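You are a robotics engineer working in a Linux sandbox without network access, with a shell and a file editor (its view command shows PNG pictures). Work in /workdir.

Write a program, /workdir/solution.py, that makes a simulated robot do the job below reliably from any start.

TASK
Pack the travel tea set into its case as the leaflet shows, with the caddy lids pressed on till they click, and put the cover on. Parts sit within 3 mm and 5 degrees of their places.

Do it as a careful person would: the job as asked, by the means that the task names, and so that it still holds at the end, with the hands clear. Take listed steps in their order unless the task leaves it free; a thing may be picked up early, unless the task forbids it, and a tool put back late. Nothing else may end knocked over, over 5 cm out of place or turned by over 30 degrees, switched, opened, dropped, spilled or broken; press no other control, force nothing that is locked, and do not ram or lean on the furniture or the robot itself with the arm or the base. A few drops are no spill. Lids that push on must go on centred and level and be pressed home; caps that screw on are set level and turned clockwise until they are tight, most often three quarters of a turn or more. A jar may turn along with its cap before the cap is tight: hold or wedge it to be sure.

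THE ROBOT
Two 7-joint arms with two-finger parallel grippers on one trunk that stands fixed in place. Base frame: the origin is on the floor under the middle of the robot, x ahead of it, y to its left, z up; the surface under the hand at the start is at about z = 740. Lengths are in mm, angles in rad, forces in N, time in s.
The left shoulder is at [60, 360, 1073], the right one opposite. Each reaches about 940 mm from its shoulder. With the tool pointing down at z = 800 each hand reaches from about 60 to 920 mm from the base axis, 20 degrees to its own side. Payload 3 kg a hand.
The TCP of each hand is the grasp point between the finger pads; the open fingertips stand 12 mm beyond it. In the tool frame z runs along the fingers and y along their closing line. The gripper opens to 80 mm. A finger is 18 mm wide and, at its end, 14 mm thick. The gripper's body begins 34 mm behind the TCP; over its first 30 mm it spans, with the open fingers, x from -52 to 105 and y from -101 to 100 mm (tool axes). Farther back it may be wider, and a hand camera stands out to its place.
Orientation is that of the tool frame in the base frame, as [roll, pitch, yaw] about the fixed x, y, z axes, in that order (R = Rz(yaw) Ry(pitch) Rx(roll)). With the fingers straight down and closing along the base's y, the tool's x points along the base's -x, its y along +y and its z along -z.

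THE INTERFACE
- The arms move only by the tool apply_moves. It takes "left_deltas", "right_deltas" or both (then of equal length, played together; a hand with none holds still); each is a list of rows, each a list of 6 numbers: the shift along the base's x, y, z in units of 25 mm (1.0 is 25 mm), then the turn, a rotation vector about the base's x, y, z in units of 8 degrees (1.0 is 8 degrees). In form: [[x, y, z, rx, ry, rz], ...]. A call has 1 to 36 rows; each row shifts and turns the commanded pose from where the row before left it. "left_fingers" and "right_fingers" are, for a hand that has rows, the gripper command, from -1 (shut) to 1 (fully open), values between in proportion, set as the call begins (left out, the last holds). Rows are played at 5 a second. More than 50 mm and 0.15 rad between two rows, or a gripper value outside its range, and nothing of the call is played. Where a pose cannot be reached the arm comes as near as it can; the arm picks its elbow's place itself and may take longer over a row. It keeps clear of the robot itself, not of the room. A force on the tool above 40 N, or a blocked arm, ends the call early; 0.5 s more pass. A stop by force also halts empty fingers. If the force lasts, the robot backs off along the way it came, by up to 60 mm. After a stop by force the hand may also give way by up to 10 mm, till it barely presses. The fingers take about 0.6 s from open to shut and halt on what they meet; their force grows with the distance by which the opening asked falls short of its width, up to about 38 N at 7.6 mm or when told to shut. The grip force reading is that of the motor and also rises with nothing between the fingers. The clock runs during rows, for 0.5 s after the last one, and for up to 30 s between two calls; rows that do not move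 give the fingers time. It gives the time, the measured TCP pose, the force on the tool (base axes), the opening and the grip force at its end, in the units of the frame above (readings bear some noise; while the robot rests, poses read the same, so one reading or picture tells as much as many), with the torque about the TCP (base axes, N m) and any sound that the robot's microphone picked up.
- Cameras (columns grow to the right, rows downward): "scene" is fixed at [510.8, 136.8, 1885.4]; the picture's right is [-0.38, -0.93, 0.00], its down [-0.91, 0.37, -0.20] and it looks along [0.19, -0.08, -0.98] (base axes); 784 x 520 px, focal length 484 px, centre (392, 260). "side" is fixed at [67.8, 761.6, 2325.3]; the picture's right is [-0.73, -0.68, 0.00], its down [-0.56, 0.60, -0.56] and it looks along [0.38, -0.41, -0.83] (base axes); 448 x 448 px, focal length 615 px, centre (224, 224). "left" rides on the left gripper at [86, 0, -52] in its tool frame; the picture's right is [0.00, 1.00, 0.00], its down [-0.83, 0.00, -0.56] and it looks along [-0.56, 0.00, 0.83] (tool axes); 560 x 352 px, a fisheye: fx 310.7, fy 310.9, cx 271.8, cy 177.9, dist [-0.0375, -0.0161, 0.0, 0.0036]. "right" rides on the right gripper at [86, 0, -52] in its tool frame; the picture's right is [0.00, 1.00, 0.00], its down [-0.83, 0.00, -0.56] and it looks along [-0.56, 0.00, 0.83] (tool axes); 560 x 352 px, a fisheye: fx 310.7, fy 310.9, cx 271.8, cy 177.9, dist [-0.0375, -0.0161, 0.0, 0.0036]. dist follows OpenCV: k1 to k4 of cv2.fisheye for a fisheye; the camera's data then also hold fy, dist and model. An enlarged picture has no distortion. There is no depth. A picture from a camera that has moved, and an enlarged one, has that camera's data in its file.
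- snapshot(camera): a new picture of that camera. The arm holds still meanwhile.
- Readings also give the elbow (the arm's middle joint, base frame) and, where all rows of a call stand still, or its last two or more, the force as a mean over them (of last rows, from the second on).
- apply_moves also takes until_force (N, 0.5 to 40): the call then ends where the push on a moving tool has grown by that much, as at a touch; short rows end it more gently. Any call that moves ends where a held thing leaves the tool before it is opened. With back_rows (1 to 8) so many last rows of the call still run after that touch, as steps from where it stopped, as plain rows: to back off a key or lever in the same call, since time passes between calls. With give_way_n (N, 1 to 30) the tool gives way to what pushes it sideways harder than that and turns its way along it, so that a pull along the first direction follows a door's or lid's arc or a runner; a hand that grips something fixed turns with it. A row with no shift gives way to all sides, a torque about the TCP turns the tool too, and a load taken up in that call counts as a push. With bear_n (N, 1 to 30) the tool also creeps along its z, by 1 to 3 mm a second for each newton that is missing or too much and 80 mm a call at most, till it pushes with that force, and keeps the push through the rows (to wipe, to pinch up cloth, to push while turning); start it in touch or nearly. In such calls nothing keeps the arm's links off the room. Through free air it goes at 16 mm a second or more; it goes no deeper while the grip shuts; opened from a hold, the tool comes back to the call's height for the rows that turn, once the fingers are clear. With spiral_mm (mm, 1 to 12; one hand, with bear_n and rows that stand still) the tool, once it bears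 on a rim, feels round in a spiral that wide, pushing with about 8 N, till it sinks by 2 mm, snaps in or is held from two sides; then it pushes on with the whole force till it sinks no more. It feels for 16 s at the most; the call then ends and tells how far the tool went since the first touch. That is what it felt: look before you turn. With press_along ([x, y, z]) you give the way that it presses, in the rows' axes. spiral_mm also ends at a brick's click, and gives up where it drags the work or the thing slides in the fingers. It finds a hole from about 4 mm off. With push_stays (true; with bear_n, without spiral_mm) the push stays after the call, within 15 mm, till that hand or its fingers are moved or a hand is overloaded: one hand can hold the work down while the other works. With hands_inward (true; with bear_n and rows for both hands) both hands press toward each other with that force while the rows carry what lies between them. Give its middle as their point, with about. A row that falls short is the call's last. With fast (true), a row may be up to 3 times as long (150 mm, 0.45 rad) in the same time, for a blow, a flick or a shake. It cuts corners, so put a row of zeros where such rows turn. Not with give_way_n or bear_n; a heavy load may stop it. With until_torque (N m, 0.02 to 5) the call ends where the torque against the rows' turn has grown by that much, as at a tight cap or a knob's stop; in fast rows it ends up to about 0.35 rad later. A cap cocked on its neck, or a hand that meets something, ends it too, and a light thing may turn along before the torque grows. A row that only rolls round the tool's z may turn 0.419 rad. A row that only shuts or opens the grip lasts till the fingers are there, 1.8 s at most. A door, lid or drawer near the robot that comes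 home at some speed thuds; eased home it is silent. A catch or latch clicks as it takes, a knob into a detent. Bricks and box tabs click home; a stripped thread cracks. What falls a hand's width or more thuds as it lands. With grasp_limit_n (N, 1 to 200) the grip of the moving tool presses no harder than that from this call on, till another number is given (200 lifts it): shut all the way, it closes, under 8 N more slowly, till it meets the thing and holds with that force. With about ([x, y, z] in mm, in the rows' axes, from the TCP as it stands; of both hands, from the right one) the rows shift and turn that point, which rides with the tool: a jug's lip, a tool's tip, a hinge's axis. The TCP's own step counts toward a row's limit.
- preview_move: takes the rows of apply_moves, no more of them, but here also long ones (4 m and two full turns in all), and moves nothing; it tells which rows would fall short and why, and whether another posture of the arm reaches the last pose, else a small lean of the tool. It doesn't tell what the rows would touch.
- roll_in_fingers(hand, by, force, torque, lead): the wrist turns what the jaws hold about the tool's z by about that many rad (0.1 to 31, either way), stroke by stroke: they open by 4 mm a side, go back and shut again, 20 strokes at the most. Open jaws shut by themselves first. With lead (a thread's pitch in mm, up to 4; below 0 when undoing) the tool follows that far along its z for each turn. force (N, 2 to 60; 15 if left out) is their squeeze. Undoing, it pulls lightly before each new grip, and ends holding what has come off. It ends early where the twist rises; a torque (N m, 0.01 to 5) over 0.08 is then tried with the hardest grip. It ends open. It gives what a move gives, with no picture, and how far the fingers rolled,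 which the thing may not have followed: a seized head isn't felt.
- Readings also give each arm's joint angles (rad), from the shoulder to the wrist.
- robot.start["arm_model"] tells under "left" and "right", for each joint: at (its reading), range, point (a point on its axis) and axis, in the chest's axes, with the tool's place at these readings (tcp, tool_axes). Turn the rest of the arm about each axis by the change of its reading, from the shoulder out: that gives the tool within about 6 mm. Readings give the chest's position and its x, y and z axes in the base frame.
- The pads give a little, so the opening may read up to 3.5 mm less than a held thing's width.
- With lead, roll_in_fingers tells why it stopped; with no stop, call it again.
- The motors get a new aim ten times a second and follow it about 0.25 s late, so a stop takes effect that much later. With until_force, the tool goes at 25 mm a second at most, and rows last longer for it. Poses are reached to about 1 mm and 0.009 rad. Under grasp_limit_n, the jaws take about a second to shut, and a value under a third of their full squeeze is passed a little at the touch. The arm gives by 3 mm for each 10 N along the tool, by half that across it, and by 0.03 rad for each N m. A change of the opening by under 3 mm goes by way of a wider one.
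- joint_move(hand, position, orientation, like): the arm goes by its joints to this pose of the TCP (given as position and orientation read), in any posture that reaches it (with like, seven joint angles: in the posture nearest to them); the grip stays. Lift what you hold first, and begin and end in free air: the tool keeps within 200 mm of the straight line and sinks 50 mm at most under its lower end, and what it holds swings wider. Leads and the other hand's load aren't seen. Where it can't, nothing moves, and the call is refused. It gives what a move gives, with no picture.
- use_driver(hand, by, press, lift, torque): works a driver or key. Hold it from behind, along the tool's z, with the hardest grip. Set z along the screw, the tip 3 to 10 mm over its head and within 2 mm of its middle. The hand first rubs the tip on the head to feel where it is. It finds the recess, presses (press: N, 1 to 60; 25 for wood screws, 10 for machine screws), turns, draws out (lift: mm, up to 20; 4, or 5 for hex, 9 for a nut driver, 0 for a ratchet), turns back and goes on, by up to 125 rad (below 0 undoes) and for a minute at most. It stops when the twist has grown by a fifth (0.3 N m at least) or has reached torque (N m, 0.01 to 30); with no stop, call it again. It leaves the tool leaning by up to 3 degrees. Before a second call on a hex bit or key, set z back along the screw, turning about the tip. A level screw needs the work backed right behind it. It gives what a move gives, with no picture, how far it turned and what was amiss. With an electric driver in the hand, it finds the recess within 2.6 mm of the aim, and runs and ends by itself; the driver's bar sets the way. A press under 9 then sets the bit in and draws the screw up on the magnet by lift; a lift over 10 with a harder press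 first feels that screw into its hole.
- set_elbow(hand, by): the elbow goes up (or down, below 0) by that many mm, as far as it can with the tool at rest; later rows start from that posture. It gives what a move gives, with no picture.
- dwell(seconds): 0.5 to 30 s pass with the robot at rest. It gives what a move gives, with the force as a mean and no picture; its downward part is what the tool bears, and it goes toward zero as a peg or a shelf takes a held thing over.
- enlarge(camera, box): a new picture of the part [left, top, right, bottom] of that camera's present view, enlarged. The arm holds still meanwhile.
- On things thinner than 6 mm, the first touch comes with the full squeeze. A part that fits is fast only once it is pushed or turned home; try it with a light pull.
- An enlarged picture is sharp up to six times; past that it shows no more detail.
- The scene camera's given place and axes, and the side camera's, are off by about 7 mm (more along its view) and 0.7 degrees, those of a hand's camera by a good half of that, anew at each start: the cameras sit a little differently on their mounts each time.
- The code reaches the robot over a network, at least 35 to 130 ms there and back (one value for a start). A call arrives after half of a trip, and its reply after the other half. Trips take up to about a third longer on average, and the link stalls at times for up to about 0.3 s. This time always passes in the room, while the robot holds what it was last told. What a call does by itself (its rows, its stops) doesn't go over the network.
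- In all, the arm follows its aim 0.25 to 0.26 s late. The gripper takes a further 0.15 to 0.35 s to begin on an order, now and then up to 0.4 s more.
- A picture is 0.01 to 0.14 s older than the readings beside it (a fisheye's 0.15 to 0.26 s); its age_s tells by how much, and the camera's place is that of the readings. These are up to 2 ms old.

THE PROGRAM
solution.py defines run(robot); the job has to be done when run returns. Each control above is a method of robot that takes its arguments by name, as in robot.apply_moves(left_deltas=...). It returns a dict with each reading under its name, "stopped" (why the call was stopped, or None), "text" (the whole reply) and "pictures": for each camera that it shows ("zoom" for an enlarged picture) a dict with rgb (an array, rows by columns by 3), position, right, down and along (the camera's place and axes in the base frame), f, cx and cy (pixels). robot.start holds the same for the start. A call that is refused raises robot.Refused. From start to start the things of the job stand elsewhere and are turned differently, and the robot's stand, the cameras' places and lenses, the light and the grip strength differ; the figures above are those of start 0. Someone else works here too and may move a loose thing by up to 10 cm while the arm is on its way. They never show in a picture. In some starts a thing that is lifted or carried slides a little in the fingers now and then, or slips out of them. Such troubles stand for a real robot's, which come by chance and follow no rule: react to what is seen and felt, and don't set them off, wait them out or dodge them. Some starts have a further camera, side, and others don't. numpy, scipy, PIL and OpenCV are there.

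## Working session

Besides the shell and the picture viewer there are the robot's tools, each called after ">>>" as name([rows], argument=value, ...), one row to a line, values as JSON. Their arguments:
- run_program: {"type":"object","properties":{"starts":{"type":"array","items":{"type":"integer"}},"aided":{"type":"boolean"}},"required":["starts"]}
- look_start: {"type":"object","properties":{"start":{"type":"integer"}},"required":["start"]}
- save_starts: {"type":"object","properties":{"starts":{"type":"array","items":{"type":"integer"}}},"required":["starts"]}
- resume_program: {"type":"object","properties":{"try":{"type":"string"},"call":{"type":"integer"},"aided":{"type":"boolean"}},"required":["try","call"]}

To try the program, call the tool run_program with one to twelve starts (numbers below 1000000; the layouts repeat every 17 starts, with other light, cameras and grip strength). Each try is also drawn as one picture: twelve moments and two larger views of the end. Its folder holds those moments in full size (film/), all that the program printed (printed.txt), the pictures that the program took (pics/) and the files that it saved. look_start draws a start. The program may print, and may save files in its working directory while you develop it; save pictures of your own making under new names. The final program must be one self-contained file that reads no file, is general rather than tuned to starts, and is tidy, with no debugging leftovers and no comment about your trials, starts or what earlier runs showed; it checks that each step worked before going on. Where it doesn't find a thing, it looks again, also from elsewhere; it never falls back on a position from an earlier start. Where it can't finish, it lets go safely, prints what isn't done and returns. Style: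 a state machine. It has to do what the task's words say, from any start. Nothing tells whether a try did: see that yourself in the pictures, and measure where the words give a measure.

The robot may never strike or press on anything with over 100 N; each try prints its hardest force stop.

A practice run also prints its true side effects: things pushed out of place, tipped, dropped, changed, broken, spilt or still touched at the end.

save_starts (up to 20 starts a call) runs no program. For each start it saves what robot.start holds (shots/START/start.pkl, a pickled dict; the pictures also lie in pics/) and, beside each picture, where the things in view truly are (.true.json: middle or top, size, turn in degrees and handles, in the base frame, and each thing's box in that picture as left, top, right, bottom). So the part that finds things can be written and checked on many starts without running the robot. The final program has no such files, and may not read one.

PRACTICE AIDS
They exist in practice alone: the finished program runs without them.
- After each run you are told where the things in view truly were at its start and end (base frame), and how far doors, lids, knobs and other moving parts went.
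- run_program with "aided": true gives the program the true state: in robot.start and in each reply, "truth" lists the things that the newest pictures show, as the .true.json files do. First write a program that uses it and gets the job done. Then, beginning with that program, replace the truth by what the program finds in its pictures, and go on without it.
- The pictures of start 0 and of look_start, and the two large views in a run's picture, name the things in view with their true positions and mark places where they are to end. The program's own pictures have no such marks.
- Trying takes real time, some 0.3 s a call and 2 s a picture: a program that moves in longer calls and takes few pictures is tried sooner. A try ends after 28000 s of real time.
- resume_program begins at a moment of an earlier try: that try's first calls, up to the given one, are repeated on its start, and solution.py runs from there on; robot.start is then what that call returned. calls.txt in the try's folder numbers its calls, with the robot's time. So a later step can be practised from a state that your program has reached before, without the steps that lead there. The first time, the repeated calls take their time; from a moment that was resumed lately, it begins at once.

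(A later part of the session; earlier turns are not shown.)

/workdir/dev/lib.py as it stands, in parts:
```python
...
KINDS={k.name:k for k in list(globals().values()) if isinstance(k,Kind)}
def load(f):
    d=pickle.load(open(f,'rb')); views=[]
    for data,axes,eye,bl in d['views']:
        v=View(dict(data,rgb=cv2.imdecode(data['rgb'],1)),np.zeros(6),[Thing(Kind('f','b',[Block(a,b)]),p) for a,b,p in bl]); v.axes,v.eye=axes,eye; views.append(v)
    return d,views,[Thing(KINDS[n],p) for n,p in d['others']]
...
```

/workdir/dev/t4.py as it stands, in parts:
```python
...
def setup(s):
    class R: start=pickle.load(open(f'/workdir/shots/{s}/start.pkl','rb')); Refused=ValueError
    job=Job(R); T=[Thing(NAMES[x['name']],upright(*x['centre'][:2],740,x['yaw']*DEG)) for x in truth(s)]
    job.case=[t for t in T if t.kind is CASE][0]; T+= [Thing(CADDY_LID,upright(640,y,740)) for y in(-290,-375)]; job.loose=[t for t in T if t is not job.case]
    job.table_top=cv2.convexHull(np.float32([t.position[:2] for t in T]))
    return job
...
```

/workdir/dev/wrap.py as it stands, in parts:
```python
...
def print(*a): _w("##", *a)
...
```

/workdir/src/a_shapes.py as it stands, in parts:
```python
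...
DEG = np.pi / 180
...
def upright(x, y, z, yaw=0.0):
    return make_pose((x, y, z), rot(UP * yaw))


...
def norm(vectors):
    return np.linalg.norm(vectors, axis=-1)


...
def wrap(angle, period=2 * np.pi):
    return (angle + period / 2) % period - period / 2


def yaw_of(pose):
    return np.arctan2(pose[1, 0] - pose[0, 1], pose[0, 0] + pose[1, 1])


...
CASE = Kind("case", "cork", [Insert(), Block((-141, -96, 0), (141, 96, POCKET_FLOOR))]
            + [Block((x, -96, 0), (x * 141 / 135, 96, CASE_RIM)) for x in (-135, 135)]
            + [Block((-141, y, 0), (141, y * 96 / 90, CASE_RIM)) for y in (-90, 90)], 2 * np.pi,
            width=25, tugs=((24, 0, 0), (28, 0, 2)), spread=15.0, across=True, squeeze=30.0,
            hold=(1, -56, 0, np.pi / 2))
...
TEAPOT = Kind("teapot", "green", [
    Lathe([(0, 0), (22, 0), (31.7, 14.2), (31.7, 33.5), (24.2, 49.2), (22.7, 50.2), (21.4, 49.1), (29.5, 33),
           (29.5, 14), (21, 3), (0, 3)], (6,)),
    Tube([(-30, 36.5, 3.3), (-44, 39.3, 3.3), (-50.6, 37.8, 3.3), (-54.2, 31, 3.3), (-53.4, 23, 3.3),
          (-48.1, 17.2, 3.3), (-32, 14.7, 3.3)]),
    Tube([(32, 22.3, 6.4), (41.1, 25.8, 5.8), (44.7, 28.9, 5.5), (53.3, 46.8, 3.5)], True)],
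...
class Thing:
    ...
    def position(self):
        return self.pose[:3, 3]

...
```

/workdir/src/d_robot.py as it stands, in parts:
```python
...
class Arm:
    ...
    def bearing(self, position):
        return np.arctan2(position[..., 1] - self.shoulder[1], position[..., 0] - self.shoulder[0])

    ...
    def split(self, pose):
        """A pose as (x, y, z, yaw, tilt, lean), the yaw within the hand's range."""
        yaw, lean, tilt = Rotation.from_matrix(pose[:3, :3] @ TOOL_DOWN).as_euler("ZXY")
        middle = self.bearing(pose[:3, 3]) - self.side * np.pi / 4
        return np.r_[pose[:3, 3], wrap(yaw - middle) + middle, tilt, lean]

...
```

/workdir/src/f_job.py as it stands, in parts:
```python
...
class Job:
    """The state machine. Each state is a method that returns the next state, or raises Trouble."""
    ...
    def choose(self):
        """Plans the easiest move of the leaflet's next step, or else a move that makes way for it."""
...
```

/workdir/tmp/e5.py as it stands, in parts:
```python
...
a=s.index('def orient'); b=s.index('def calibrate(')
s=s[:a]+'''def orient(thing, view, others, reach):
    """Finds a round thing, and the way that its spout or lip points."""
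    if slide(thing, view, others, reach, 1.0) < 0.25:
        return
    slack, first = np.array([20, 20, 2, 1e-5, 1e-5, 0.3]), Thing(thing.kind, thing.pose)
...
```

```bash
cd /workdir && sed -n 330,610p src/f_job.py; cat mk.sh; cat dev/wrap.py dev/drv4.py dev/drvR.py tmp/ed.py
```

```text
    def look_for_missing(self):
        """Searches the table from the hands' cameras for what the scene camera did not show."""
        for arm in self.rig.arms:
            for target in np.array([(720, 380, 0), (900, 340, 0), (850, 60, 0)]) * (1, arm.side, 0) + UP * self.table:
                viewpoint = arm.viewpoint(target, 380.0, tool_axes(arm.bearing(target), 15 * DEG))
                if self.missing() and viewpoint is not None:
                    arm.swing(viewpoint, rest=2)
                    view = self.rig.look(arm.name, surroundings(target, 230.0, 60.0))
                    self.loose += Search(view, self.table).find(self.missing(), self.others())
            self.park(arm)

    # ---- the states

    def calibrate(self):
        """Finds the case, and on it the table's height and the corrections of the cameras' mounts."""
        self.park(*self.rig.arms)
        scene = View(self.rig.call("snapshot", camera="scene")["pictures"]["scene"], self.rig.mounts["scene"])
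        guesses = Search(scene, self.table).guesses(CASE)
        if not guesses:
            raise Trouble("the case is not in sight")
        case, mounts = Thing(CASE, guesses[0]), self.rig.mounts
        for arm in self.rig.arms:
            views = self.views_of_case(arm, case, ((-40, -8, 0, 0, 280), (10, 0, -22, -110, 270), (10, 0, 22, 110, 270),
                                                   (90, 0, 14 * arm.side, 0, 260), (160, 18, 0, 0, 230)))
            for height_is_known in (False, True) if arm is self.rig.arms[0] else (True,):
                slack = [30, 30, 1e-6 if height_is_known else 5, 1e-6, 1e-6, 0.1]
                mount, misfit = calibrate(views, case, [], mounts[arm.name], slack)
                if misfit > 1.0 or len(views) < 3:
                    raise Trouble(f"the {arm.name} camera's views of the case do not agree")
                if not height_is_known:
                    self.table = case.pose[2, 3] = self.touch_cork(arm, case)
            mounts[arm.name] = mount
            self.park(arm)
        view = self.rig.panorama(case.middle + 1.3 * (case.skin() - case.middle))
        mounts["scene"], misfit = calibrate([view], case, [], mounts["scene"], np.full(6, 1e-6))
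        if misfit > 1.0:
            raise Trouble("the scene camera's view of the case does not agree")
        self.case = case
        return State.SURVEY

    def survey(self):
        """Finds the case and every thing that is still to be packed."""
        self.park(*self.rig.arms)
        search = Search(self.rig.panorama(workspace_grid(self.table, 20.0).reshape(-1, 3)), self.table)
        self.loose = []
        self.find_case_again(search)
        self.loose = search.find(self.missing(), self.others())
        self.look_for_missing()
        if self.table_top is None:
            self.table_top = cv2.convexHull(np.float32([thing.position[:2] for thing in self.others()]))
        if self.missing():
            raise Trouble("not found: " + ", ".join(kind.name for kind in self.missing()))
        return State.CHOOSE

    def choose(self):
        """Plans the easiest move of the leaflet's next step, or else a move that makes way for it."""
        waiting, self.slot, self.plan = self.open_slots(), None, None
        self.patience -= 1
        if not waiting or self.patience < 0:
            return State.FINISH
        if waiting[0].kind is COVER and not self.inspected:
            return State.INSPECT
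        self.plan = self.case_plan()
        if self.plan:
            return State.APPROACH
        due = list({slot.kind: slot for slot in reversed(waiting) if slot.step == waiting[0].step}.values())[::-1]
        pairs = [(thing, slot) for slot in due for thing in self.candidates(slot)[:2]]
        astray = [(thing, slot) for thing, slot in pairs if overlaps(thing, [self.case])]
        if waiting[0].kind is BLUE_CADDY and len(due) == 2 and not astray:
            self.plan = self.early_plan()
            if self.plan:
                return State.APPROACH
        pairs = astray or pairs
        options = [(self.planner(thing).direct(self.goal(slot)), slot) for thing, slot in pairs]
        options = [option for option in options if option[0]]
        thing, slot = pairs[0]
        if thing.kind is COVER:
            options = options or [(self.drag_plan(thing), None)]
        elif all(plan.cost > 12 for plan, _ in options):
            detour = self.planner(thing).by_way_of(self.spots(thing), self.goal(slot))
            options.append((detour or (None if options else self.clearing_plan(thing)), None))
        options = [option for option in options if option[0]]
        if not options:
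            raise Trouble(f"no way to take the {slot.name}")
        self.plan, self.slot = min(options, key=lambda option: option[0].cost)
        return State.APPROACH

    def approach(self):
        """Hovers over the thing and measures where it is."""
        arm, thing = self.arm, self.plan.thing
        self.park(self.idle_arm)
        self.travel(arm, self.over(thing, thing.pose @ self.plan.grasp, 45), self.plan.opening)
        view, before = self.look_around(thing.position, thing.kind.radius + 20, thing.kind.height), thing.pose
        if thing.kind in (TEAPOT, PITCHER):
            orient(thing, view, self.others(thing), 8)
        if not self.refit(thing, [view], 8.0):
            raise Trouble(f"the {thing.kind.name} is not where it was")
        if abs(difference(thing.pose, before)[5]) > 8 * DEG:
            return State.CHOOSE
        return State.DRAG if self.plan.manner is Manner.DRAG else State.GRASP

    def grasp(self):
        """Comes down round the thing and shuts the fingers."""
        arm, thing, plan = self.arm, self.plan.thing, self.plan
        pick = thing.pose @ plan.grasp
        above = self.over(thing, pick, 16)
        arm.move(above)
        arm.trim(above, tolerance=0.8, tries=2)
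        if arm.play([pick], 8.0, until_force=7.0):
            raise Trouble(f"the fingers met something beside the {thing.kind.name}")
        arm.trim(pick, tolerance=0.8, tries=2)
        plan.pick, plan.grasp = arm.pose, inverse(thing.pose) @ arm.pose
        arm.grip(0.0, 6, grasp_limit_n=thing.kind.squeeze)
        if not (-6 if plan.manner is Manner.LIFT else -16) < arm.width - thing.kind.width < 3.5:
            raise Trouble(f"the fingers closed to {arm.width:.0f} mm on the {thing.kind.name}")
        self.held = thing
        return State.CARRY if plan.manner is Manner.LIFT else State.TUG

    def tug(self):
        """Slides a thing that the fingers reach only by its near side."""
        arm, thing = self.arm, self.held
        stopped = arm.play([shifted(self.plan.goal, UP) @ self.plan.grasp], 6.0, until_force=12.0)
        moved = arm.pose @ inverse(self.plan.grasp)
        self.place(thing, upright(*moved[:2, 3], self.table, yaw_of(moved)))
        if stopped:
            self.let_go()
            raise Trouble(f"the {thing.kind.name} did not slide freely")
        return State.RELEASE

    def drag(self):
        """Presses the shut fingers on the cover's top and draws it nearer."""
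        arm, cover = self.arm, self.plan.thing
        touch, pull = cover.pose @ self.plan.grasp, self.plan.goal[:3, 3] - cover.position
        arm.move(shifted(touch, UP * 16))
        if not arm.play([shifted(touch, -UP * 4)], 3.0, until_force=4.0):
            raise Trouble("the cover's top is not where it was seen")
        count = int(norm(pull) / 5) + 1
        arm.apply([np.r_[pull / count, 0, 0, 0] / ROW_UNITS] * count, bear_n=14.0, press_along=[0, 0, -1])
        arm.move(shifted(arm.pose, UP * 60))
        return State.SURVEY

    def carry(self):
        """Brings the thing over its place, and measures both."""
        arm, thing, goal = self.arm, self.held, self.destination()
        self.travel(arm, self.raised(goal, 30, 20) if thing.kind is COVER else self.raised(goal, 8, 14))
        height = arm.pose[2, 3] - goal[2, 3] + 10
        view = self.watch_case() if thing.kind is COVER else self.look_around(goal[:3, 3], 85.0, height)
        self.plan.attempts += 1
        thing.pose = arm.pose @ inverse(self.plan.grasp)
        if not self.is_holding() or not self.refit(thing, [view], 4.0, 0.0 if thing.kind is COVER else 1.2):
            raise Trouble(f"the {thing.kind.name} is not in the fingers as it was")
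        self.plan.grasp = inverse(thing.pose) @ arm.pose
        if self.slot and not self.refit(self.case, [view]):
            raise Trouble("the case is not where it was")
        if self.slot and self.slot.host:
            host, axes = self.slot.host.thing, self.slot.host.thing.pose[:3, :3]
            self.refit(host, [view], 2.0)
            host.pose = make_pose(host.position, axes)
        return State.SEAT

    def seat(self):
        """Lowers the thing until it sits; on a rim, it feels for the opening."""
        arm, thing, goal = self.arm, self.held, self.destination()
        foot = inverse(self.plan.grasp)[:3, 3]

        def short():
            return carry(arm.pose, foot)[2] - goal[2, 3]

        def lower(to):
            return arm.play([shifted(arm.pose, UP * (to - short()))], 5.0, until_force=6.0)

        if arm.play([self.raised(goal, 3, 3)], 16.0, until_force=8.0):
            raise Trouble(f"the {thing.kind.name} met something over its place")
        arm.trim(self.raised(goal, 3, 3), foot, turn=(0.25 if thing.kind is COVER else 0.9) * DEG)
        if self.slot and self.slot.play and not lower(3.0):
            arm.trim(shifted(goal, UP * 3) @ self.plan.grasp, foot, turn=2 * DEG, tries=2)
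        lower(-2.5)
        self.clicked = bool(self.rig.readings["heard"])
        allowed = 6.5 if thing.kind is CADDY_LID else 2.2
        if short() > allowed and self.slot:
            print("spiral at", round(short(), 1))
            arm.apply(np.zeros((2, 6)), bear_n=9.0, spiral_mm=3.0, press_along=[0, 0, -1])
            self.clicked = bool(self.rig.readings["heard"])
        print(self.slot and self.slot.name, "short", round(short(), 1))
        if short() > allowed:
            raise Trouble(f"the {thing.kind.name} stopped {short():.0f} mm short of its place")
        thing.pose = goal
        return State.RELEASE

    def release(self):
        self.let_go()
        return State.PRESS if self.slot and self.slot.kind is CADDY_LID and not self.clicked else State.VERIFY

    def press(self):
        """Presses a caddy lid home with the shut fingers."""
        arm, lid = self.arm, self.plan.thing
        home = make_pose(carry(lid.pose, UP * lid.kind.height) + FINGERTIP, tool_axes(arm.split(arm.pose)[3]))
        arm.move(shifted(home, UP * 14), opening=0.0, rest=3)
        arm.trim(shifted(home, UP * 14), FINGERTIP, 0.7)
        arm.play([shifted(arm.pose, -UP * 29)], 2.0, until_force=36.0)
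        clicked, left = self.rig.readings["heard"], arm.pose[2, 3] - home[2, 3]
        print("press", clicked, round(left, 1))
        arm.move(shifted(home, UP * 45), opening=60.0, rest=2)
        if not clicked and left > 2.0:
            raise Trouble("the caddy lid did not click")
        return State.VERIFY

    def verify(self):
        """Looks whether the thing sits in its place; one that is off stays loose and is set anew."""
        thing, slot = self.plan.thing, self.slot
        view = self.watch_case() if thing.kind is COVER else self.look_around(thing.position, 75.0, thing.kind.height)
        if slot and thing.kind is not COVER:
            self.refit(self.case, [view])
        if not self.refit(thing, [view], 4.0 if self.plan.manner is Manner.LIFT else 12.0, 2.0):
            raise Trouble(f"the {thing.kind.name} is not where it was put")
        if not slot:
            return State.CHOOSE
        miss = inverse(self.case.pose @ upright(*slot.place)) @ thing.pose
        print(slot.name, miss[:3, 3].round(1), round(lean_of(miss) / DEG, 1), round(yaw_of(miss) / DEG, 1), round(thing.match, 2))
        if self.misfit(slot, thing) > (1.0 if thing.kind in (CADDY_LID, COVER) else 0.8) and slot.corrections < 2:
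            print("correct", slot.name)
            slot.corrections += 1
        else:
            self.loose.remove(thing)
            slot.thing, self.patience = thing, PATIENCE
        return State.CHOOSE

    def inspect(self):
        """Looks over the contents before the cover hides them; what has left its place is packed again."""
        arm, hosts = self.rig.arms[0], [slot.host for slot in self.slots]
        self.park(*self.rig.arms[1:])
        views = self.views_of_case(arm, self.case, ((160, 18, 0, 0, 240), (10, 0, 0, 0, 270)))
        if not self.refit(self.case, views):
            raise Trouble("the case is not where it was")
        self.inspected = True
        for slot in self.slots:
            if slot.thing and slot not in hosts:
                there = self.refit(slot.thing, views, 3.0, 2.0)
                print("inspect", slot.name, there, round(slot.thing.match, 2), round(self.misfit(slot, slot.thing), 2))
                if not there or self.misfit(slot, slot.thing) > 1 and slot.corrections < 2:
                    self.loose += [slot.thing] if there else []
                    slot.thing, self.inspected = None, False
                    slot.corrections += 1
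        if self.missing():
            raise Trouble("not in the case: " + ", ".join(kind.name for kind in self.missing()))
        return State.CHOOSE

    def recover(self):
        """Tries once more to seat what is still held, or else puts it back; frees an empty hand."""
        if self.is_holding() and self.plan.manner is Manner.LIFT:
            return State.CARRY if self.plan.attempts < 2 and self.patience > 1 else State.PUT_BACK
        if self.held:
            self.let_go()
        for arm in self.rig.arms:
            if arm.pose[2, 3] < HIGH - 20:
                arm.move(shifted(arm.pose, UP * 60), stride=20.0)
        return State.SURVEY if self.case else State.CALIBRATE

    def put_back(self):
        """Sets the held thing down where it was taken."""
        self.travel(self.arm, shifted(self.plan.pick, UP * 25))
        self.arm.play([shifted(self.plan.pick, -UP * 4)], 5.0, until_force=6.0)
        self.held.pose = self.arm.pose @ inverse(self.plan.grasp)
        self.let_go()
        return State.SURVEY

    def finish(self):
        """Leaves the hands empty and clear."""
        if self.is_holding():
            self.put_back()
        self.park(*self.rig.arms)
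        return State.DONE


def run(robot):
    Job(robot).run()
#!/bin/bash
cd /workdir; cat src/*.py ${1:+dev/$1.py} ${2:+dev/$2.py} > solution.py; python -m py_compile solution.py && wc -l solution.py


# ======================= DEV WRAPPER (not part of the final program)
import os, time as _time, pickle as _pickle, traceback as _tb, builtins as _bi
np.set_printoptions(precision=1, suppress=True, linewidth=200)
_log = open("log.txt", "w", buffering=1)
def _w(*a): _bi.print(*a, file=_log)
def print(*a): _w("##", *a)
_D = dict(n=0, truth=None, job=None, fits=0)
_call = Rig.call
def _c(self, control, **k):
    r = _call(self, control, **k); _D["n"] += 1
    if r.get("truth"):
        _D["truth"] = r["truth"]; _open_truth.write(repr((_D["n"], r["truth"])) + "\n")
        if k.get("camera") == "scene" and control == "snapshot":
            for x in r["truth"]:
                c = np.array(x.get("centre", x.get("top", (0, 0, 0))), float); old = _D.setdefault("seen", {}).setdefault(x["name"], [])
                if _D["n"] > 4 and old and min(norm(c - o) for o in old) > 5 and not (_D["job"] and _D["job"].case and overlaps(Thing(CUP, upright(*c)), [_D["job"].case]) and x["name"] != "tea case"): _w("  TRUTH new place", x["name"], c)
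                old.append(c)
    if control not in ("enlarge", "snapshot"):
        for a in self.arms:
            if f"{a.name}_deltas" in k or k.get("hand") == a.name:
                rows = np.array(k.get(f"{a.name}_deltas", np.zeros((1, 6))))
                o = {x: v for x, v in k.items() if "deltas" not in x}
                snd = [l for l in r["text"].split("\n") if "sound" in l.lower() or "heard" in l.lower() or "micro" in l.lower()]
                _w(f"  c{_D['n']} t{r['t']:.1f} {a.name[0]} n{len(rows)} d{rows.sum(0)[:3]*25} -> {a.pose[:3,3]} ytl{a.split(a.pose)[3:]/DEG} F{np.array(a.reading('contact_force'))} w{a.width} g{a.reading('gripper_force')}", o or "", (r["stopped"] or "").replace("stopped in ", "STOP ")[:70], snd or "")
                extra = [l for l in r["text"].split("\n") if l.strip() and not l.startswith(("left", "right", "chest", "t:", "truth"))]
                if extra: _open_text.write(f"--- c{_D['n']} {a.reading('joint angles')}\n" + "\n".join(extra)[:900] + "\n")
                if extra and not r["stopped"] and not snd: _w("    TEXT", " | ".join(extra)[:200])
    for cam, data in r.get("pictures", {}).items(): data["call"] = _D["n"]
    return r
_open_truth = open("truth.txt", "w", buffering=1)
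_open_text = open("texts.txt", "w", buffering=1)
Rig.call = _c
_refit = Job.refit
def _rf(self, thing, views, *a, **k):
    before = thing.pose.copy(); others = self.others(thing)
    state = dict(kind=thing.kind.name, pose=before, others=[(o.kind.name, o.pose.copy()) for o in others], args=a, kw=k,
                 views=[(dict(v.data, rgb=cv2.imencode(".png", v.data["rgb"])[1]), v.axes, v.eye, [(b.kind.solids[0].low, b.kind.solids[0].high, b.pose) for b in v.blockers]) for v in views])
    ok = _refit(self, thing, views, *a, **k); d = difference(thing.pose, before); _D["fits"] += 1
    state.update(ok=ok, after=thing.pose.copy()); tag = f"f{_D['fits']:03d}_{_D.get('state','')}_{thing.kind.name.replace(' ','_')}"
    _pickle.dump(state, open(tag + ".pkl", "wb"))
    _w(f"  {tag} c{views[0].data.get('call')} ok={ok} m{thing.match:.2f} at{thing.position} yaw{yaw_of(thing.pose)/DEG:.2f} lean{lean_of(thing.pose)/DEG:.1f} moved{d[:3]} {d[3:]/DEG}" + (" free{} {} m{:.2f}>{:.2f}".format(self.last_change[0][:3], self.last_change[0][3:]/DEG, *self.last_change[1:]) if ok else ""))
    return ok
Job.refit = _rf
def _dump(self, name):
    if self.case: _pickle.dump(dict(table=self.table, top=self.table_top, mounts=self.rig.mounts, case=self.case.pose, loose=[(t.kind.name, t.pose) for t in self.loose],
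        packed=[s.thing.pose if s.thing else None for s in self.slots]), open(f"s{_D['n']:03d}_{name}.pkl", "wb"))
_pan = Rig.panorama
def _pn(self, *a, **k):
    v = _pan(self, *a, **k); _pickle.dump((dict(v.data, rgb=cv2.imencode(".png", v.data["rgb"])[1]), self.mounts["scene"]), open(f"p{_D['n']:03d}.pkl", "wb")); return v
Rig.panorama = _pn
def _state(name):
    f = getattr(Job, name)
    def g(self):
        _D["state"] = name; _D["job"] = self; t = _time.process_time()
        _w(f"{name.upper()} {self.slot.name if self.slot else ''}")
        if name == "grasp" and _D["truth"] and not os.environ.get("NOSNAP"): self.rig.call("snapshot", camera="scene")
        if name == "survey" or name == "recover": _dump(self, name)
        r = f(self)
        if name == "choose" and self.plan and r is not State.FINISH:
            _w(f"  plan {self.plan.arm.name} {self.plan.thing.kind.name} at{self.plan.thing.position} to{self.plan.goal[:3,3]} cost{self.plan.cost:.1f} {self.plan.manner.name} grasp{self.plan.grasp[:3,3]} open{self.plan.opening} cpu{_time.process_time()-t:.1f}")
        if name == "calibrate": _w("  case", self.case.position.round(2).tolist(), yaw_of(self.case.pose)/DEG, {k: np.r_[v[:3], v[3:]/DEG].round(2).tolist() for k, v in self.rig.mounts.items()})
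        if name == "survey": _w("  " + "; ".join(f"{t.kind.name} {t.position} {yaw_of(t.pose)/DEG:.0f} m{t.match:.2f}" for t in self.loose))
        if name in ("verify", "inspect"): _dump(self, name)
        return r
    setattr(Job, name, g)
for _s in State:
    if _s is not State.DONE: _state(_s.name.lower())
def run(robot):
    _pickle.dump({k: v for k, v in robot.start.items()}, open("start.pkl", "wb"))
    try: Job(robot).run()
    except Exception:
        _w(_tb.format_exc()); _bi.print(_tb.format_exc()[-700:])
# cover first, on the empty case
def run(robot):
    try:
        job = Job(robot); job.slots[-1].step = 1; job.slots.insert(0, job.slots.pop())
        _ch = Job.choose
        Job.choose = lambda self: State.FINISH if self.slots[0].thing else _ch(self)
        job.run()
    except Exception:
        _w(_tb.format_exc()); _bi.print(_tb.format_exc()[-700:])
# resume driver: /workdir/tmp/resume.json = {"run":..., "state": pkl name, "next": state, "start": optional pkl}
import json as _json
def run(robot):
    try:
        cfg = _json.load(open("/workdir/tmp/resume.json")); d = f"/workdir/runs/{cfg['run']}/"
        now, first = robot.start, _pickle.load(open(cfg.get("start") or d + "start.pkl", "rb")); _pickle.dump(first, open("start.pkl", "wb"))
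        class R:
            start, Refused = first, robot.Refused
            def __getattr__(self, n): return getattr(robot, n)
        job = Job(R()); job.rig.readings.update(now); job.rig.call("dwell", seconds=0.5); _D["n"] += cfg.get("call", 0)
        s = _pickle.load(open(d + cfg["state"], "rb")); K = {k.name: k for k in list(globals().values()) if isinstance(k, Kind)}
        job.table, job.table_top = s["table"], s["top"]; job.rig.mounts.update(s["mounts"]); job.case = Thing(CASE, s["case"])
        job.loose = [Thing(K[n], p) for n, p in s["loose"]]
        for sl, p in zip(job.slots, s["packed"]): sl.thing = None if p is None else Thing(sl.kind, p)
        exec(cfg.get("code", ""), globals(), dict(job=job))
        job.run(State[cfg["next"]])
    except Exception:
        _w(_tb.format_exc()); _bi.print(_tb.format_exc()[-700:])
def sub(f,*pairs):
    p=f'/workdir/src/{f}.py'; s=open(p).read()
    for a,b in zip(pairs[::2],pairs[1::2]):
        assert s.count(a)==1,(f,s.count(a),a)
        s=s.replace(a,b)
    open(p,'w').write(s)
```

```bash
cd /workdir && ls runs/ 2>/dev/null | tail -5; ls runs/018* | head -20; ls -d runs/018*; cat dev/lg.sh; cat dev/lib.py dev/t4.py dev/t5.py
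```

```text
018_start29
018_start30
018_start31
018_start32
018_start33
runs/018_start17:
calls.txt
f001_survey_case.pkl
f002_approach_scoop.pkl
f003_carry_scoop.pkl
f004_carry_case.pkl
f005_verify_case.pkl
f006_verify_scoop.pkl
f007_approach_cup.pkl
f008_carry_cup.pkl
f009_carry_case.pkl
f010_verify_case.pkl
f011_verify_cup.pkl
f012_approach_cup.pkl
f013_carry_cup.pkl
f014_carry_case.pkl
f015_verify_case.pkl
f016_verify_cup.pkl
f017_approach_cup.pkl
f018_carry_cup.pkl
runs/018_start17
runs/018_start18
runs/018_start19
runs/018_start22
runs/018_start24
runs/018_start25
runs/018_start28
runs/018_start29
runs/018_start30
runs/018_start31
runs/018_start32
runs/018_start33
#!/bin/bash
# short log: troubles and results
for d in "$@"; do echo "== $d"; grep -E '^##|Error|Traceback' /workdir/runs/$d/log.txt | cut -c4-${W:-130}; done
# fit viewer: python dev/fv.py OUT COLS SIZE files...   (overlay of 'after' pose; red=before)
import sys,pickle,os,glob,time
exec(''.join(open(f).read() for f in sorted(glob.glob('/workdir/src/*.py'))))
np.set_printoptions(precision=2,suppress=True,linewidth=170)
KINDS={k.name:k for k in list(globals().values()) if isinstance(k,Kind)}
def load(f):
    d=pickle.load(open(f,'rb')); views=[]
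    for data,axes,eye,bl in d['views']:
        v=View(dict(data,rgb=cv2.imdecode(data['rgb'],1)),np.zeros(6),[Thing(Kind('f','b',[Block(a,b)]),p) for a,b,p in bl]); v.axes,v.eye=axes,eye; views.append(v)
    return d,views,[Thing(KINDS[n],p) for n,p in d['others']]
def draw(v,things,others,size,crop=True,label=''):
    im=v.data['rgb']; pp=np.vstack([v.project(t.skin()) for t,_ in things]); lo=np.clip(pp.min(0)-25,0,v.size-30) if crop else np.zeros(2); hi=np.clip(pp.max(0)+25,lo+20,v.size) if crop else v.size
    k=size/(hi-lo).max(); out=cv2.warpAffine(im,np.array([[k,0,-k*lo[0]],[0,k,-k*lo[1]]]),(size,size),flags=cv2.INTER_CUBIC)
    for t,c in things:
        for p in v.outline(t,others)[1]: cv2.circle(out,tuple(np.rint((p-lo)*k).astype(int)),1,c,-1)
    cv2.putText(out,label,(3,12),0,.4,(255,255,0)); return out
def grid(ims,cols,out):
    ims=ims+[ims[0]*0]*(-len(ims)%cols); cv2.imwrite(out,np.vstack([np.hstack(ims[i:i+cols]) for i in range(0,len(ims),cols)])[...,::-1])
import ast
NAMES={'small teapot':TEAPOT,'tall infuser':INFUSER,'small teapot lid':TEAPOT_LID,'tea pitcher':PITCHER,'shallow strainer':STRAINER,'tasting cup':CUP,'red tea caddy':RED_CADDY,'blue tea caddy':BLUE_CADDY,'tea scoop':SCOOP,'case cover':COVER}
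def pano(run,i=1):
    f=sorted(glob.glob(f'/workdir/runs/{run}/p[0-9]*.pkl'))[i]; data,mount=pickle.load(open(f,'rb'))
    s=pickle.load(open(sorted(glob.glob(f'/workdir/runs/{run}/s*_survey.pkl'))[0],'rb'))
    return View(dict(data,rgb=cv2.imdecode(data['rgb'],1)),mount),s
# teapot picks and places per layout
exec(open('/workdir/dev/t2.py').read().split("if __name__")[0])
exec(''.join(open(f'/workdir/src/{n}.py').read() for n in('d_robot','e_plan','f_job')))
def setup(s):
    class R: start=pickle.load(open(f'/workdir/shots/{s}/start.pkl','rb')); Refused=ValueError
    job=Job(R); T=[Thing(NAMES[x['name']],upright(*x['centre'][:2],740,x['yaw']*DEG)) for x in truth(s)]
    job.case=[t for t in T if t.kind is CASE][0]; T+= [Thing(CADDY_LID,upright(640,y,740)) for y in(-290,-375)]; job.loose=[t for t in T if t is not job.case]
    job.table_top=cv2.convexHull(np.float32([t.position[:2] for t in T]))
    return job
def pack(job,upto):
    for sl in job.slots:
        if sl.name==upto: return sl
        t=next(t for t in job.loose if t.kind is sl.kind); t.pose=job.goal(sl); sl.thing=t; job.loose.remove(t)
def desc(g):
    y,l,ti=Rotation.from_matrix(g[:3,:3]@TOOL_DOWN).as_euler('ZXY')/DEG
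    return f"y{y:.0f} t{ti:.0f} l{l:.0f} p{g[:3,3]}"
if __name__=='__main__':
  for s in map(int,sys.argv[1:]):
    job=setup(s); sl=pack(job,'teapot'); t=next(t for t in job.loose if t.kind is TEAPOT)
    P=Planner(job.rig.arms,t,job.others(t),740.); out=f"{s} d{norm((t.position-job.rig.arms[1].shoulder)[:2]):.0f} yaw{yaw_of(t.pose)/DEG:.0f} "
    c=P.picks[job.rig.arms[1]][0]+P.styles[:,None]
    i=np.unravel_index(c.argmin(),c.shape); out+=f"pick n{np.isfinite(c).sum()} c{c[i]:.1f} {desc(P.grasps[i])} |"
    for arm in job.rig.arms:
        ends=job.goal(sl)@P.grasps; own=P.own.rise(t.pose @ P.grasps, finger_points(P.opening + 4), 3) < -0.3
        c=P._rate(arm,ends,own)[0]+P.styles[:,None]; i=np.unravel_index(c.argmin(),c.shape); out+=f" {arm.name[0]} c{c[i]:.1f} {desc(P.grasps[i])}"
    p=P.plan(job.goal(sl)); print(out,'direct',p and round(p.cost,1))
# whole teapot story per layout
exec(open('/workdir/dev/t4.py').read().split("def desc")[0])
def desc(p):
    if not p: return 'NONE'
    y,l,ti=Rotation.from_matrix(p.grasp[:3,:3]@TOOL_DOWN).as_euler('ZXY')/DEG
    return f"{p.thing.kind.name} {p.arm.name[0]} c{p.cost:.1f} {'' if p.manner is Manner.LIFT else p.manner.name+str(p.grasp[:3,3].round())} t{ti+l:.0f}"
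for s in map(int,sys.argv[1:]):
    job=setup(s); pack(job,'blue caddy'); job.inspected=True; out=[]; t0=time.time()
    for n in range(16):
        try:
            if job.choose() is State.FINISH: break
        except Trouble as e: out.append(str(e)); break
        p=job.plan; t=p.thing
        if not job.slot: out.append(f"[{len(job.packed())}] "+desc(p)+f" by{(p.goal[:2,3]-t.position[:2]).round()} {wrap(yaw_of(p.goal)-yaw_of(t.pose))/DEG:.0f}")
        else:
            if p.cost>8 or t.kind is TEAPOT: out.append(desc(p))
            job.slot.thing=t; job.loose.remove(t)
        t.pose=p.goal
    print(s,f'{time.time()-t0:.0f}s','; '.join(out),flush=True)
```

```bash
cd /workdir && tail -32 runs/018_start17/log.txt | cut -c1-230; tail -5 runs/018_start17/calls.txt | cut -c1-250; ls runs/018_start17 | grep -v pkl
```

```text
RECOVER 
  c296 t576.0 r n5 d[ 0.  0. 60.] -> [ 945.  -302.   873.7] ytl[178.2  37.8   0.2] F[-0.2  0.8 -0.1] w0.3 g20.5   
SURVEY 
  c297 t583.8 r n36 d[-513.4 -122.7  154.3] -> [ 431.9 -426.1 1027.4] ytl[7.2 1.3 0.1] F[-0.4  0.7 -0.4] w79.8 g0.0 {'right_fingers': 1.0}  
  c298 t584.7 r n2 d[-21.6  -5.2   5. ] -> [ 410.1 -430.7 1033.4] ytl[-0.2 -0.1  0.3] F[-0.7  0.   0.4] w79.8 g0.0 {'right_fingers': 1.0}  
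  f070_survey_case cNone ok=True m0.89 at[786.6 -56.2 740.3] yaw-91.09 lean0.0 moved[ 0. -0.  0.] [ 0. -0. -0.] free[-0.1 -0.2  1. ] [-0.2 -0.4 -0. ] m0.89>0.95
  cover [925.7 249.6 740.3] 90 m0.86; teapot [ 947.1 -304.   740.3] -47 m0.91; strainer [ 793.1 -504.7  740.3] -0 m0.79; infuser [ 936.  -439.8  740.3] -0 m0.80; teapot lid [ 811.9 -279.9  740.3] 0 m0.79
CHOOSE 
  plan right teapot at[ 947.1 -304.   740.3] to[ 860.  -335.   740.3] cost12.7 TUG grasp[-1.3 -1.3 59. ] open78.0 cpu22.8
APPROACH 
  c308 t623.1 r n36 d[ 524.4  124.2 -194. ] -> [ 934.5 -307.   840.4] ytl[174.9  37.4  -0. ] F[ 0.9 -0.7  0.5] w79.8 g0.1 {'right_fingers': 0.95}  
  c309 t624.3 r n3 d[10.7  2.5 -4. ] -> [ 945.6 -304.4  836.5] ytl[178.3  38.1   0.1] F[-1.1  1.   0.3] w79.8 g0.1 {'right_fingers': 0.95}  
  f071_approach_teapot c310 ok=True m0.85 at[ 947.4 -304.2  740.3] yaw-46.86 lean0.0 moved[ 0.3 -0.2  0. ] [-0.  0. -0.] free[ 0.3 -0.1  0.8] [-0.2 -0.2  0. ] m0.85>0.91
GRASP 
  c312 t630.0 r n2 d[ -0.1   0.3 -30. ] -> [ 946.4 -304.   805.4] ytl[177.9  37.9  -0.1] F[ 0.1 -0.5  0.3] w79.8 g0.0   
  c313 t631.0 r n2 d[-0.9 -0.1  1.1] -> [ 944.4 -304.1  806.7] ytl[177.9  37.9   0. ] F[-0.2  0.7  0.6] w79.8 g0.0   
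  c314 t631.9 r n2 d[ 1.1 -0.  -0.2] -> [ 945.3 -303.9  806.5] ytl[177.9  37.9   0. ] F[-0.6  0.8 -0.3] w79.8 g0.1   
  c315 t633.1 r n3 d[ 0.2 -0.2 -7.2] -> [ 945.5 -304.8  800. ] ytl[178.4  37.9  -0. ] F[-1.  -0.4  0.7] w79.8 g0.0 {'until_force': 7.0}  
  c316 t634.0 r n2 d[ 0.   0.7 -0.7] -> [ 945.1 -303.8  799. ] ytl[178.4  37.9  -0. ] F[ 0.2 -0.4 -0.5] w79.8 g0.1   
  c317 t636.2 r n6 d[0. 0. 0.] -> [ 946.5 -304.3  802.7] ytl[178.2  38.1  -0.3] F[2.2 0.  4.5] w48.1 g24.6 {'grasp_limit_n': 30.0, 'right_fingers': -1.0}  
TUG 
  c318 t637.3 r n21 d[-87.7 -28.7  -2.7] -> [ 942.7 -306.1  805. ] ytl[175.5  38.5  -0.1] F[-0.1  0.2 -0.2] w0.0 g20.9 {'until_force': 12.0} STOP row 3 (right hand): the held thing left the tool; the commanded p 
  c319 t639.3 r n4 d[0. 0. 0.] -> [ 943.  -305.7  805.5] ytl[175.5  38.6  -0.1] F[-0.1  0.1 -1. ] w69.1 g0.0 {'right_fingers': 0.7250000000000001}  
  c320 t640.6 r n4 d[ 0.  0. 30.] -> [ 942.5 -305.   834.7] ytl[175.5  38.6  -0.1] F[ 0.5  0.4 -0.6] w69.1 g0.1   
## tug: the teapot did not slide freely
RECOVER 
  c321 t642.2 r n5 d[ 0.  0. 60.] -> [ 942.2 -305.3  893.8] ytl[175.5  38.6  -0.1] F[ 0.2 -0.3 -0.6] w69.1 g0.1   
SURVEY 
  c322 t650.0 r n36 d[-532.2 -124.6  139.2] -> [ 411.  -431.4 1033.7] ytl[-0.1 -0.2 -0.1] F[ 0.3 -0.5  0.6] w79.8 g0.1 {'right_fingers': 1.0}  
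  f072_survey_case cNone ok=True m0.89 at[786.6 -56.2 740.3] yaw-91.09 lean0.0 moved[-0.  0.  0.] [ 0. -0.  0.] free[-0.1 -0.2  1. ] [-0.2 -0.5 -0. ] m0.89>0.95
  cover [925.7 249.6 740.3] 90 m0.86; teapot [ 942.6 -305.4  740.3] -50 m0.90; strainer [ 793.1 -504.7  740.3] -0 m0.80; infuser [ 936.  -439.8  740.3] -0 m0.80; teapot lid [ 811.9 -280.   740.3] 0 m0.78
CHOOSE 
327 650.3 s enlarge
328 650.4 s enlarge
329 650.5 s enlarge
330 650.5 s enlarge
331 650.6 s enlarge
calls.txt
film
film.png
log.txt
pics
printed.txt
solution.py
texts.txt
truth.txt
```

```bash
cd /workdir && python - <<'E'
exec(open('dev/t4.py').read().split("def desc")[0])
for s in range(17):
    job=setup(s); sh=job.rig.arms[1].shoulder; out=[]
    for t in job.loose:
        d=min(norm((t.position-a.shoulder)[:2]) for a in job.rig.arms)
        if d>800 or t.kind is TEAPOT: out.append(f"{t.kind.name} ({t.position[0]:.0f},{t.position[1]:.0f}) d{d:.0f}"+(f" rel{wrap(yaw_of(t.pose)-job.rig.arms[1].bearing(t.position))/DEG:.0f}" if t.kind is TEAPOT else ""))
    print(s,'; '.join(out))
E
```

```text
0 teapot (946,-303) d888 rel-51; infuser (937,-440) d881; cover (925,250) d872
1 teapot (919,-213) d871 rel-74; infuser (903,-364) d843; strainer (884,-478) d832; cover (918,298) d860
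2 teapot (939,-234) d888 rel-85; infuser (904,-394) d844; cover (912,264) d857
3 teapot (955,-315) d896 rel-58; infuser (913,-472) d860; cover (925,250) d872
4 teapot (922,-284) d865 rel-78; infuser (911,-405) d852; cover (925,250) d872
5 teapot (950,-256) d896 rel-79; infuser (945,-415) d887; cover (912,259) d858
6 teapot (911,-231) d861 rel-104; infuser (920,-341) d860; strainer (872,-440) d816; cover (925,250) d872
7 teapot (922,-302) d864 rel-86; infuser (941,-447) d885; cover (918,271) d863
8 teapot (929,-281) d873 rel-79; infuser (939,-466) d885; cover (912,257) d858
9 teapot (923,-284) d867 rel-106; infuser (920,-443) d864; cover (925,250) d872
10 teapot (922,-313) d863 rel-73; infuser (901,-438) d845; cover (913,241) d861
11 teapot (948,-275) d892 rel-108; infuser (924,-434) d867; cover (925,250) d872
12 teapot (941,-304) d883 rel-67; infuser (907,-450) d852; cover (925,250) d872
13 teapot (911,-251) d858 rel-90; infuser (936,-429) d879; cover (925,250) d872
14 teapot (944,-284) d887 rel-105; infuser (903,-480) d852; teapot lid (852,-243) d801; cover (925,250) d872
15 teapot (935,-316) d876 rel-75; infuser (902,-451) d847; cover (913,241) d861
16 teapot (930,-287) d873 rel-71; infuser (917,-418) d859; cover (919,260) d865
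```

```bash
cd /workdir && free -m; nproc; cat > dev/st.py <<'E'
# job from a state pickle
exec(open('/workdir/dev/lib.py').read())
def state(run,name):
    class R: start=pickle.load(open(f'/workdir/runs/{run}/start.pkl','rb')); Refused=ValueError
    job=Job(R); s=pickle.load(open(f'/workdir/runs/{run}/{name}','rb'))
    job.table, job.table_top = s["table"], s["top"]; job.rig.mounts.update(s["mounts"]); job.case = Thing(CASE, s["case"])
    job.loose = [Thing(KINDS[n], p) for n, p in s["loose"]]
    for sl, p in zip(job.slots, s["packed"]): sl.thing = None if p is None else Thing(sl.kind, p)
    return job
E
ls runs/018_start17/s*.pkl | tail -4; python - <<'E'
exec(open('dev/st.py').read())
import resource
job=state('018_start17',sorted(os.path.basename(f) for f in glob.glob('runs/018_start17/s*_survey.pkl'))[-1])
t=next(t for t in job.loose if t.kind is TEAPOT); t.pose=upright(942.6,-305.4,740.3,-50*DEG)
t0=time.time(); print(job.choose(), job.plan.cost, time.time()-t0, resource.getrusage(0).ru_maxrss/1e3)
E
grep -h "cpu" runs/018_start*/log.txt | sed 's/.*cpu//' | sort -n | tail -20 | tr '\n' ' '
```

```text
               total        used        free      shared  buff/cache   available
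Mem:            3987         342        3371          13         510        3644
Swap:              0           0           0
2
runs/018_start17/s296_survey.pkl
runs/018_start17/s320_recover.pkl
runs/018_start17/s321_survey.pkl
runs/018_start17/start.pkl
State.APPROACH 11.869484546395494 26.54857611656189 705.22
17.2 17.2 18.1 18.4 19.0 19.4 19.8 20.2 20.3 20.6 20.7 21.3 21.8 21.9 22.8 22.9 24.9 27.1 32.7 37.6 
```

```bash
cd /workdir && dmesg 2>/dev/null | tail -3; grep -l "left the tool" runs/01[3-8]*/log.txt; grep -B3 -A12 "left the tool" runs/018_start32/log.txt runs/018_start19/log.txt -h | cut -c1-215 | head -90
```

```text
runs/018_start17/log.txt
runs/018_start19/log.txt
runs/018_start22/log.txt
runs/018_start29/log.txt
runs/018_start31/log.txt
runs/018_start32/log.txt
runs/018_start33/log.txt
  c129 t271.8 l n3 d[ -0.1  -0.6 -10.2] -> [744.8 318.3 777.8] ytl[-22.7  -0.1  -0.2] F[-0.2 -0.5 -0.4] w66.6 g0.0 {'until_force': 7.0}  
  c130 t274.8 l n6 d[0. 0. 0.] -> [745.2 317.7 778.2] ytl[-22.6   0.2  -0.1] F[ 0.5  0.8 -0.6] w52.7 g17.3 {'grasp_limit_n': 20.0, 'left_fingers': -1.0}  
CARRY upper cup 2
  c131 t277.0 l n21 d[ -11.8 -345.5   60.3] -> [741.7 270.5 849. ] ytl[-27.    0.    0.1] F[ 0.5 -1.  -0.4] w33.0 g0.0  STOP row 7 (left hand): the held thing left the tool; the commanded po 
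## carry: the left arm stopped in row 7 (left hand): the held thing left the tool; the commanded pose is now the measured one
RECOVER upper cup 2
  c132 t278.8 l n4 d[0. 0. 0.] -> [741.7 272.7 849. ] ytl[-26.9  -0.    0. ] F[0.3 0.  0.2] w57.5 g0.0 {'left_fingers': 0.44999999999999996}  
  c133 t280.5 l n5 d[  0.    0.  -31.8] -> [742.1 272.6 816.7] ytl[-26.9  -0.    0. ] F[ 0.7 -0.8 -0.7] w57.5 g0.0   
  c134 t282.2 l n5 d[ 0.  0. 60.] -> [742.3 271.6 876.3] ytl[-26.9  -0.    0. ] F[ 0.  -0.9  0.3] w57.5 g0.0   
SURVEY upper cup 2
  c135 t285.4 l n12 d[-332.4  158.3  156.8] -> [ 410.   430.1 1033.3] ytl[-0.1 -0.3 -0.1] F[ 0.6 -0.8 -0.2] w79.6 g0.0 {'left_fingers': 1.0}  
  f029_survey_case cNone ok=True m0.99 at[787.5 -63.6 740.2] yaw-93.38 lean0.0 moved[ 0.8 -0.1 -0. ] [-0.  -0.   0.2] free[ 0.3 -0.  -0.5] [-0.1 -0.4 -0. ] m0.99>0.99
  cover [913.5 241.  740.2] 91 m0.81; teapot [ 935.7 -316.9  740.2] -72 m0.91; strainer [ 820.4 -469.4  740.2] -0 m0.86; pitcher [ 826.5 -363.5  740.2] -92 m0.88; infuser [ 902.7 -451.1  740.2] -0 m0.85; red caddy [
CHOOSE upper cup 2
  plan left cup at[752.2 334.1 740.2] to[733.7 -28.3 767.2] cost1.3 LIFT grasp[-0.4  0.2 38.1] open67.0 cpu1.9
APPROACH upper cup 2
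  c145 t306.1 l n15 d[ 341.9  -95.8 -216.1] -> [751.5 334.4 818. ] ytl[-30.1  -7.7  -0.1] F[ 0.4  0.1 -0.7] w67.0 g0.0 {'left_fingers': 0.675}  
--
  c211 t424.0 r n2 d[ 0.8 -1.2  0.5] -> [ 728.8 -272.8  783.8] ytl[37.5 -8.   0.1] F[-0.4  0.  -0.2] w58.3 g0.1   
  c212 t426.8 r n6 d[0. 0. 0.] -> [ 728.8 -272.8  783.7] ytl[37.5 -8.  -0. ] F[ 0.   0.6 -0.4] w43.6 g17.2 {'grasp_limit_n': 20.0, 'right_fingers': -1.0}  
CARRY red caddy
  c213 t429.4 r n11 d[101.6 103.1  50.1] -> [ 815.3 -183.7  833.4] ytl[40.8 -7.7  0.3] F[ 0.   1.  -0.4] w20.1 g0.0  STOP row 10 (right hand): the held thing left the tool; the commanded  
## carry: the right arm stopped in row 10 (right hand): the held thing left the tool; the commanded pose is now the measured one
RECOVER red caddy
  c214 t431.7 r n4 d[0. 0. 0.] -> [ 815.5 -186.6  833.7] ytl[41.  -7.7  0.5] F[-0.6 -0.4  0.7] w48.6 g0.1 {'right_fingers': 0.2250000000000001}  
  c215 t433.0 r n3 d[ 0.   0.  10.5] -> [ 814.8 -186.3  845.6] ytl[41.  -7.7  0.5] F[ 0.2  0.7 -0.2] w48.6 g0.0   
  c216 t434.7 r n5 d[ 0.  0. 60.] -> [ 815.2 -186.5  903.6] ytl[41.  -7.7  0.5] F[-0.9  0.6 -0.1] w48.6 g0.1   
SURVEY red caddy
  c217 t438.4 r n15 d[-405.3 -243.6  129.5] -> [ 410.3 -429.8 1034.7] ytl[-0.2 -0.  -0.1] F[-0.3  0.4  0.4] w79.9 g0.1 {'right_fingers': 1.0}  
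  f048_survey_case cNone ok=True m0.99 at[787.5 -63.5 740.2] yaw-93.40 lean0.0 moved[0.1 0.2 0. ] [-0. -0. -0.] free[ 0.3 -0.1 -0.4] [-0.3 -0.5 -0. ] m0.99>0.99
  cover [913.5 241.  740.2] 91 m0.81; teapot [ 935.7 -316.9  740.2] -72 m0.91; strainer [ 820.4 -469.4  740.2] -0 m0.86; pitcher [ 826.5 -363.5  740.2] -92 m0.89; infuser [ 902.7 -451.1  740.2] -0 m0.86; red caddy [
CHOOSE red caddy
  plan right red caddy at[ 726.2 -250.4  740.2] to[ 831.3 -169.3  758.2] cost0.4 LIFT grasp[-0.3 -0.3 43.1] open58.0 cpu1.3
APPROACH red caddy
  c227 t459.0 r n15 d[ 315.6  179.1 -190.5] -> [ 724.6 -252.8  843.5] ytl[44.9 -7.9 -0.1] F[0.5 0.6 0. ] w57.7 g0.1 {'right_fingers': 0.44999999999999996}  
--
  c42 t106.2 r n2 d[-0.1  0.  -1.4] -> [ 705.3 -460.3  763.4] ytl[23.6  0.   0. ] F[0.3 0.  0.5] w41.9 g0.0   
  c43 t109.0 r n6 d[0. 0. 0.] -> [ 705.3 -460.3  763.4] ytl[23.6  0.   0. ] F[-0.9  0.2  0.2] w27.2 g17.8 {'grasp_limit_n': 20.0, 'right_fingers': -1.0}  
CARRY scoop
  c44 t115.1 r n24 d[ 59.5 438.3  50. ] -> [765.1 -21.7 813.1] ytl[92.  -0.2  0. ] F[-0.1  0.1 -0.5] w0.0 g23.7  STOP row 24 (right hand): the held thing left the tool; the commanded  
## carry: the right arm stopped in row 24 (right hand): the held thing left the tool; the commanded pose is now the measured one
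RECOVER scoop
  c45 t117.1 r n4 d[0. 0. 0.] -> [765.1 -21.6 813.1] ytl[92.  -0.2  0. ] F[ 0.5 -0.7  0.1] w33.1 g0.0 {'right_fingers': -0.17500000000000004}  
  c46 t118.3 r n3 d[  0.   0. -10.] -> [764.6 -21.8 802.6] ytl[92.  -0.2  0. ] F[ 0.4  1.7 -0.4] w33.1 g0.1   
  c47 t119.9 r n5 d[ 0.  0. 60.] -> [763.9 -21.4 863.8] ytl[92.  -0.2  0. ] F[0.8 0.6 0.6] w33.1 g0.0   
SURVEY scoop
  c48 t124.1 r n18 d[-353.8 -408.6  169.2] -> [ 413.  -432.4 1033.8] ytl[-0.1  0.1  0.2] F[ 0.1 -0.5 -0.1] w80.2 g0.1 {'right_fingers': 1.0}  
  f003_survey_case cNone ok=True m0.94 at[770.6 -51.9 740.3] yaw-88.31 lean0.0 moved[ 0. -0.  0.] [-0. -0. -0.] free[-0.  -0.1  0.2] [-0. -0. -0.] m0.94>0.94
  c55 t142.6 l n11 d[255.1 -50.1  -5.5] -> [ 664.6  378.8 1027. ] ytl[ 1.7 14.9  0. ] F[ 0.   0.8 -0.4] w79.7 g0.0   
  c57 t146.7 l n8 d[140.6 -36.5 -10.9] -> [ 805.4  342.5 1015.6] ytl[-1.3  7.  -0. ] F[-0.2 -0.1  1.1] w79.7 g0.0   
  c59 t152.1 l n13 d[-395.3   87.5   17.4] -> [ 408.3  427.1 1033.4] ytl[-0.   0.3 -0.2] F[0.2 0.1 0. ] w79.7 g0.0 {'left_fingers': 1.0}  
  cover [912.3 264.8 740.3] 91 m0.86; teapot [ 938.8 -233.4  740.3] -77 m0.90; strainer [ 823.2 -442.2  740.3] 0 m0.84; infuser [ 903.8 -393.2  740.3] -0 m0.79; cup [752.6 327.9 740.3] -0 m0.90; blue caddy [ 717.2 -
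CHOOSE scoop
--
  c102 t272.2 r n2 d[ -0.3   0.2 -29.5] -> [ 936.6 -232.9  806.1] ytl[178.4  38.1  -0. ] F[-0.7 -0.1 -0.1] w80.2 g0.1   
  c103 t273.4 r n3 d[ 0.2 -0.7 -6.8] -> [ 936.5 -234.6  799.8] ytl[178.4  38.1  -0. ] F[ 0.7 -0.9 -0.2] w80.2 g0.1 {'until_force': 7.0}  
  c104 t274.4 r n2 d[ 0.3  1.  -0.5] -> [ 936.2 -233.6  798.7] ytl[178.4  38.1  -0. ] F[ 0.   0.8 -0.4] w80.2 g0.0   
  c105 t276.4 r n6 d[0. 0. 0.] -> [ 935.7 -232.3  796.8] ytl[178.3  37.8   0.2] F[-1.1  0.4 -0.4] w0.0 g23.4 {'grasp_limit_n': 30.0, 'right_fingers': -1.0} STOP row 2 (right hand): the held thing left the tool; the 
## grasp: the fingers closed to 0 mm on the teapot
RECOVER 
  c106 t277.9 r n5 d[ 0.  0. 60.] -> [ 935.2 -232.9  858.5] ytl[178.3  37.8   0.2] F[-1.6  0.5 -0.2] w0.0 g23.3   
SURVEY 
  c107 t285.7 r n36 d[-503.9 -189.2  169.5] -> [ 432.9 -421.3 1027.3] ytl[7.1 1.3 0.1] F[-0.8  0.2 -0.9] w79.9 g0.1 {'right_fingers': 1.0}  
  c108 t286.7 r n2 d[-21.2  -7.9   5. ] -> [ 412.6 -429.4 1031.9] ytl[-0.  -0.2  0. ] F[0.6 0.3 0.6] w79.9 g0.1 {'right_fingers': 1.0}  
  f008_survey_case cNone ok=True m0.94 at[770.6 -51.8 740.3] yaw-88.31 lean0.0 moved[-0.  0.  0.] [-0. -0. -0.] free[-0.  -0.1  0.2] [-0. -0. -0.] m0.94>0.94
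  c115 t305.3 l n11 d[254.2 -50.2  -7.6] -> [ 665.9  379.  1026.4] ytl[ 1.6 14.9  0.1] F[ 0.4 -0.4  0.7] w79.7 g0.0   
  c117 t309.7 l n8 d[139.3 -36.7 -10.3] -> [ 804.9  343.2 1016.7] ytl[-1.4  7.4 -0. ] F[-0.2  1.1 -0.5] w79.7 g0.0   
  c119 t315.5 l n13 d[-394.8   86.8   16.3] -> [ 408.1  429.3 1032.3] ytl[-0.1 -0.1 -0.3] F[0.1 0.3 0.6] w79.7 g0.0 {'left_fingers': 1.0}  
  cover [912.3 264.8 740.3] 91 m0.86; teapot [ 934.1 -166.2  740.3] -70 m0.87; strainer [ 823.2 -442.2  740.3] 0 m0.84; infuser [ 903.8 -393.2  740.3] -0 m0.80; cup [752.6 327.9 740.3] -0 m0.88; cup [675.3 338.8 740
CHOOSE 
```

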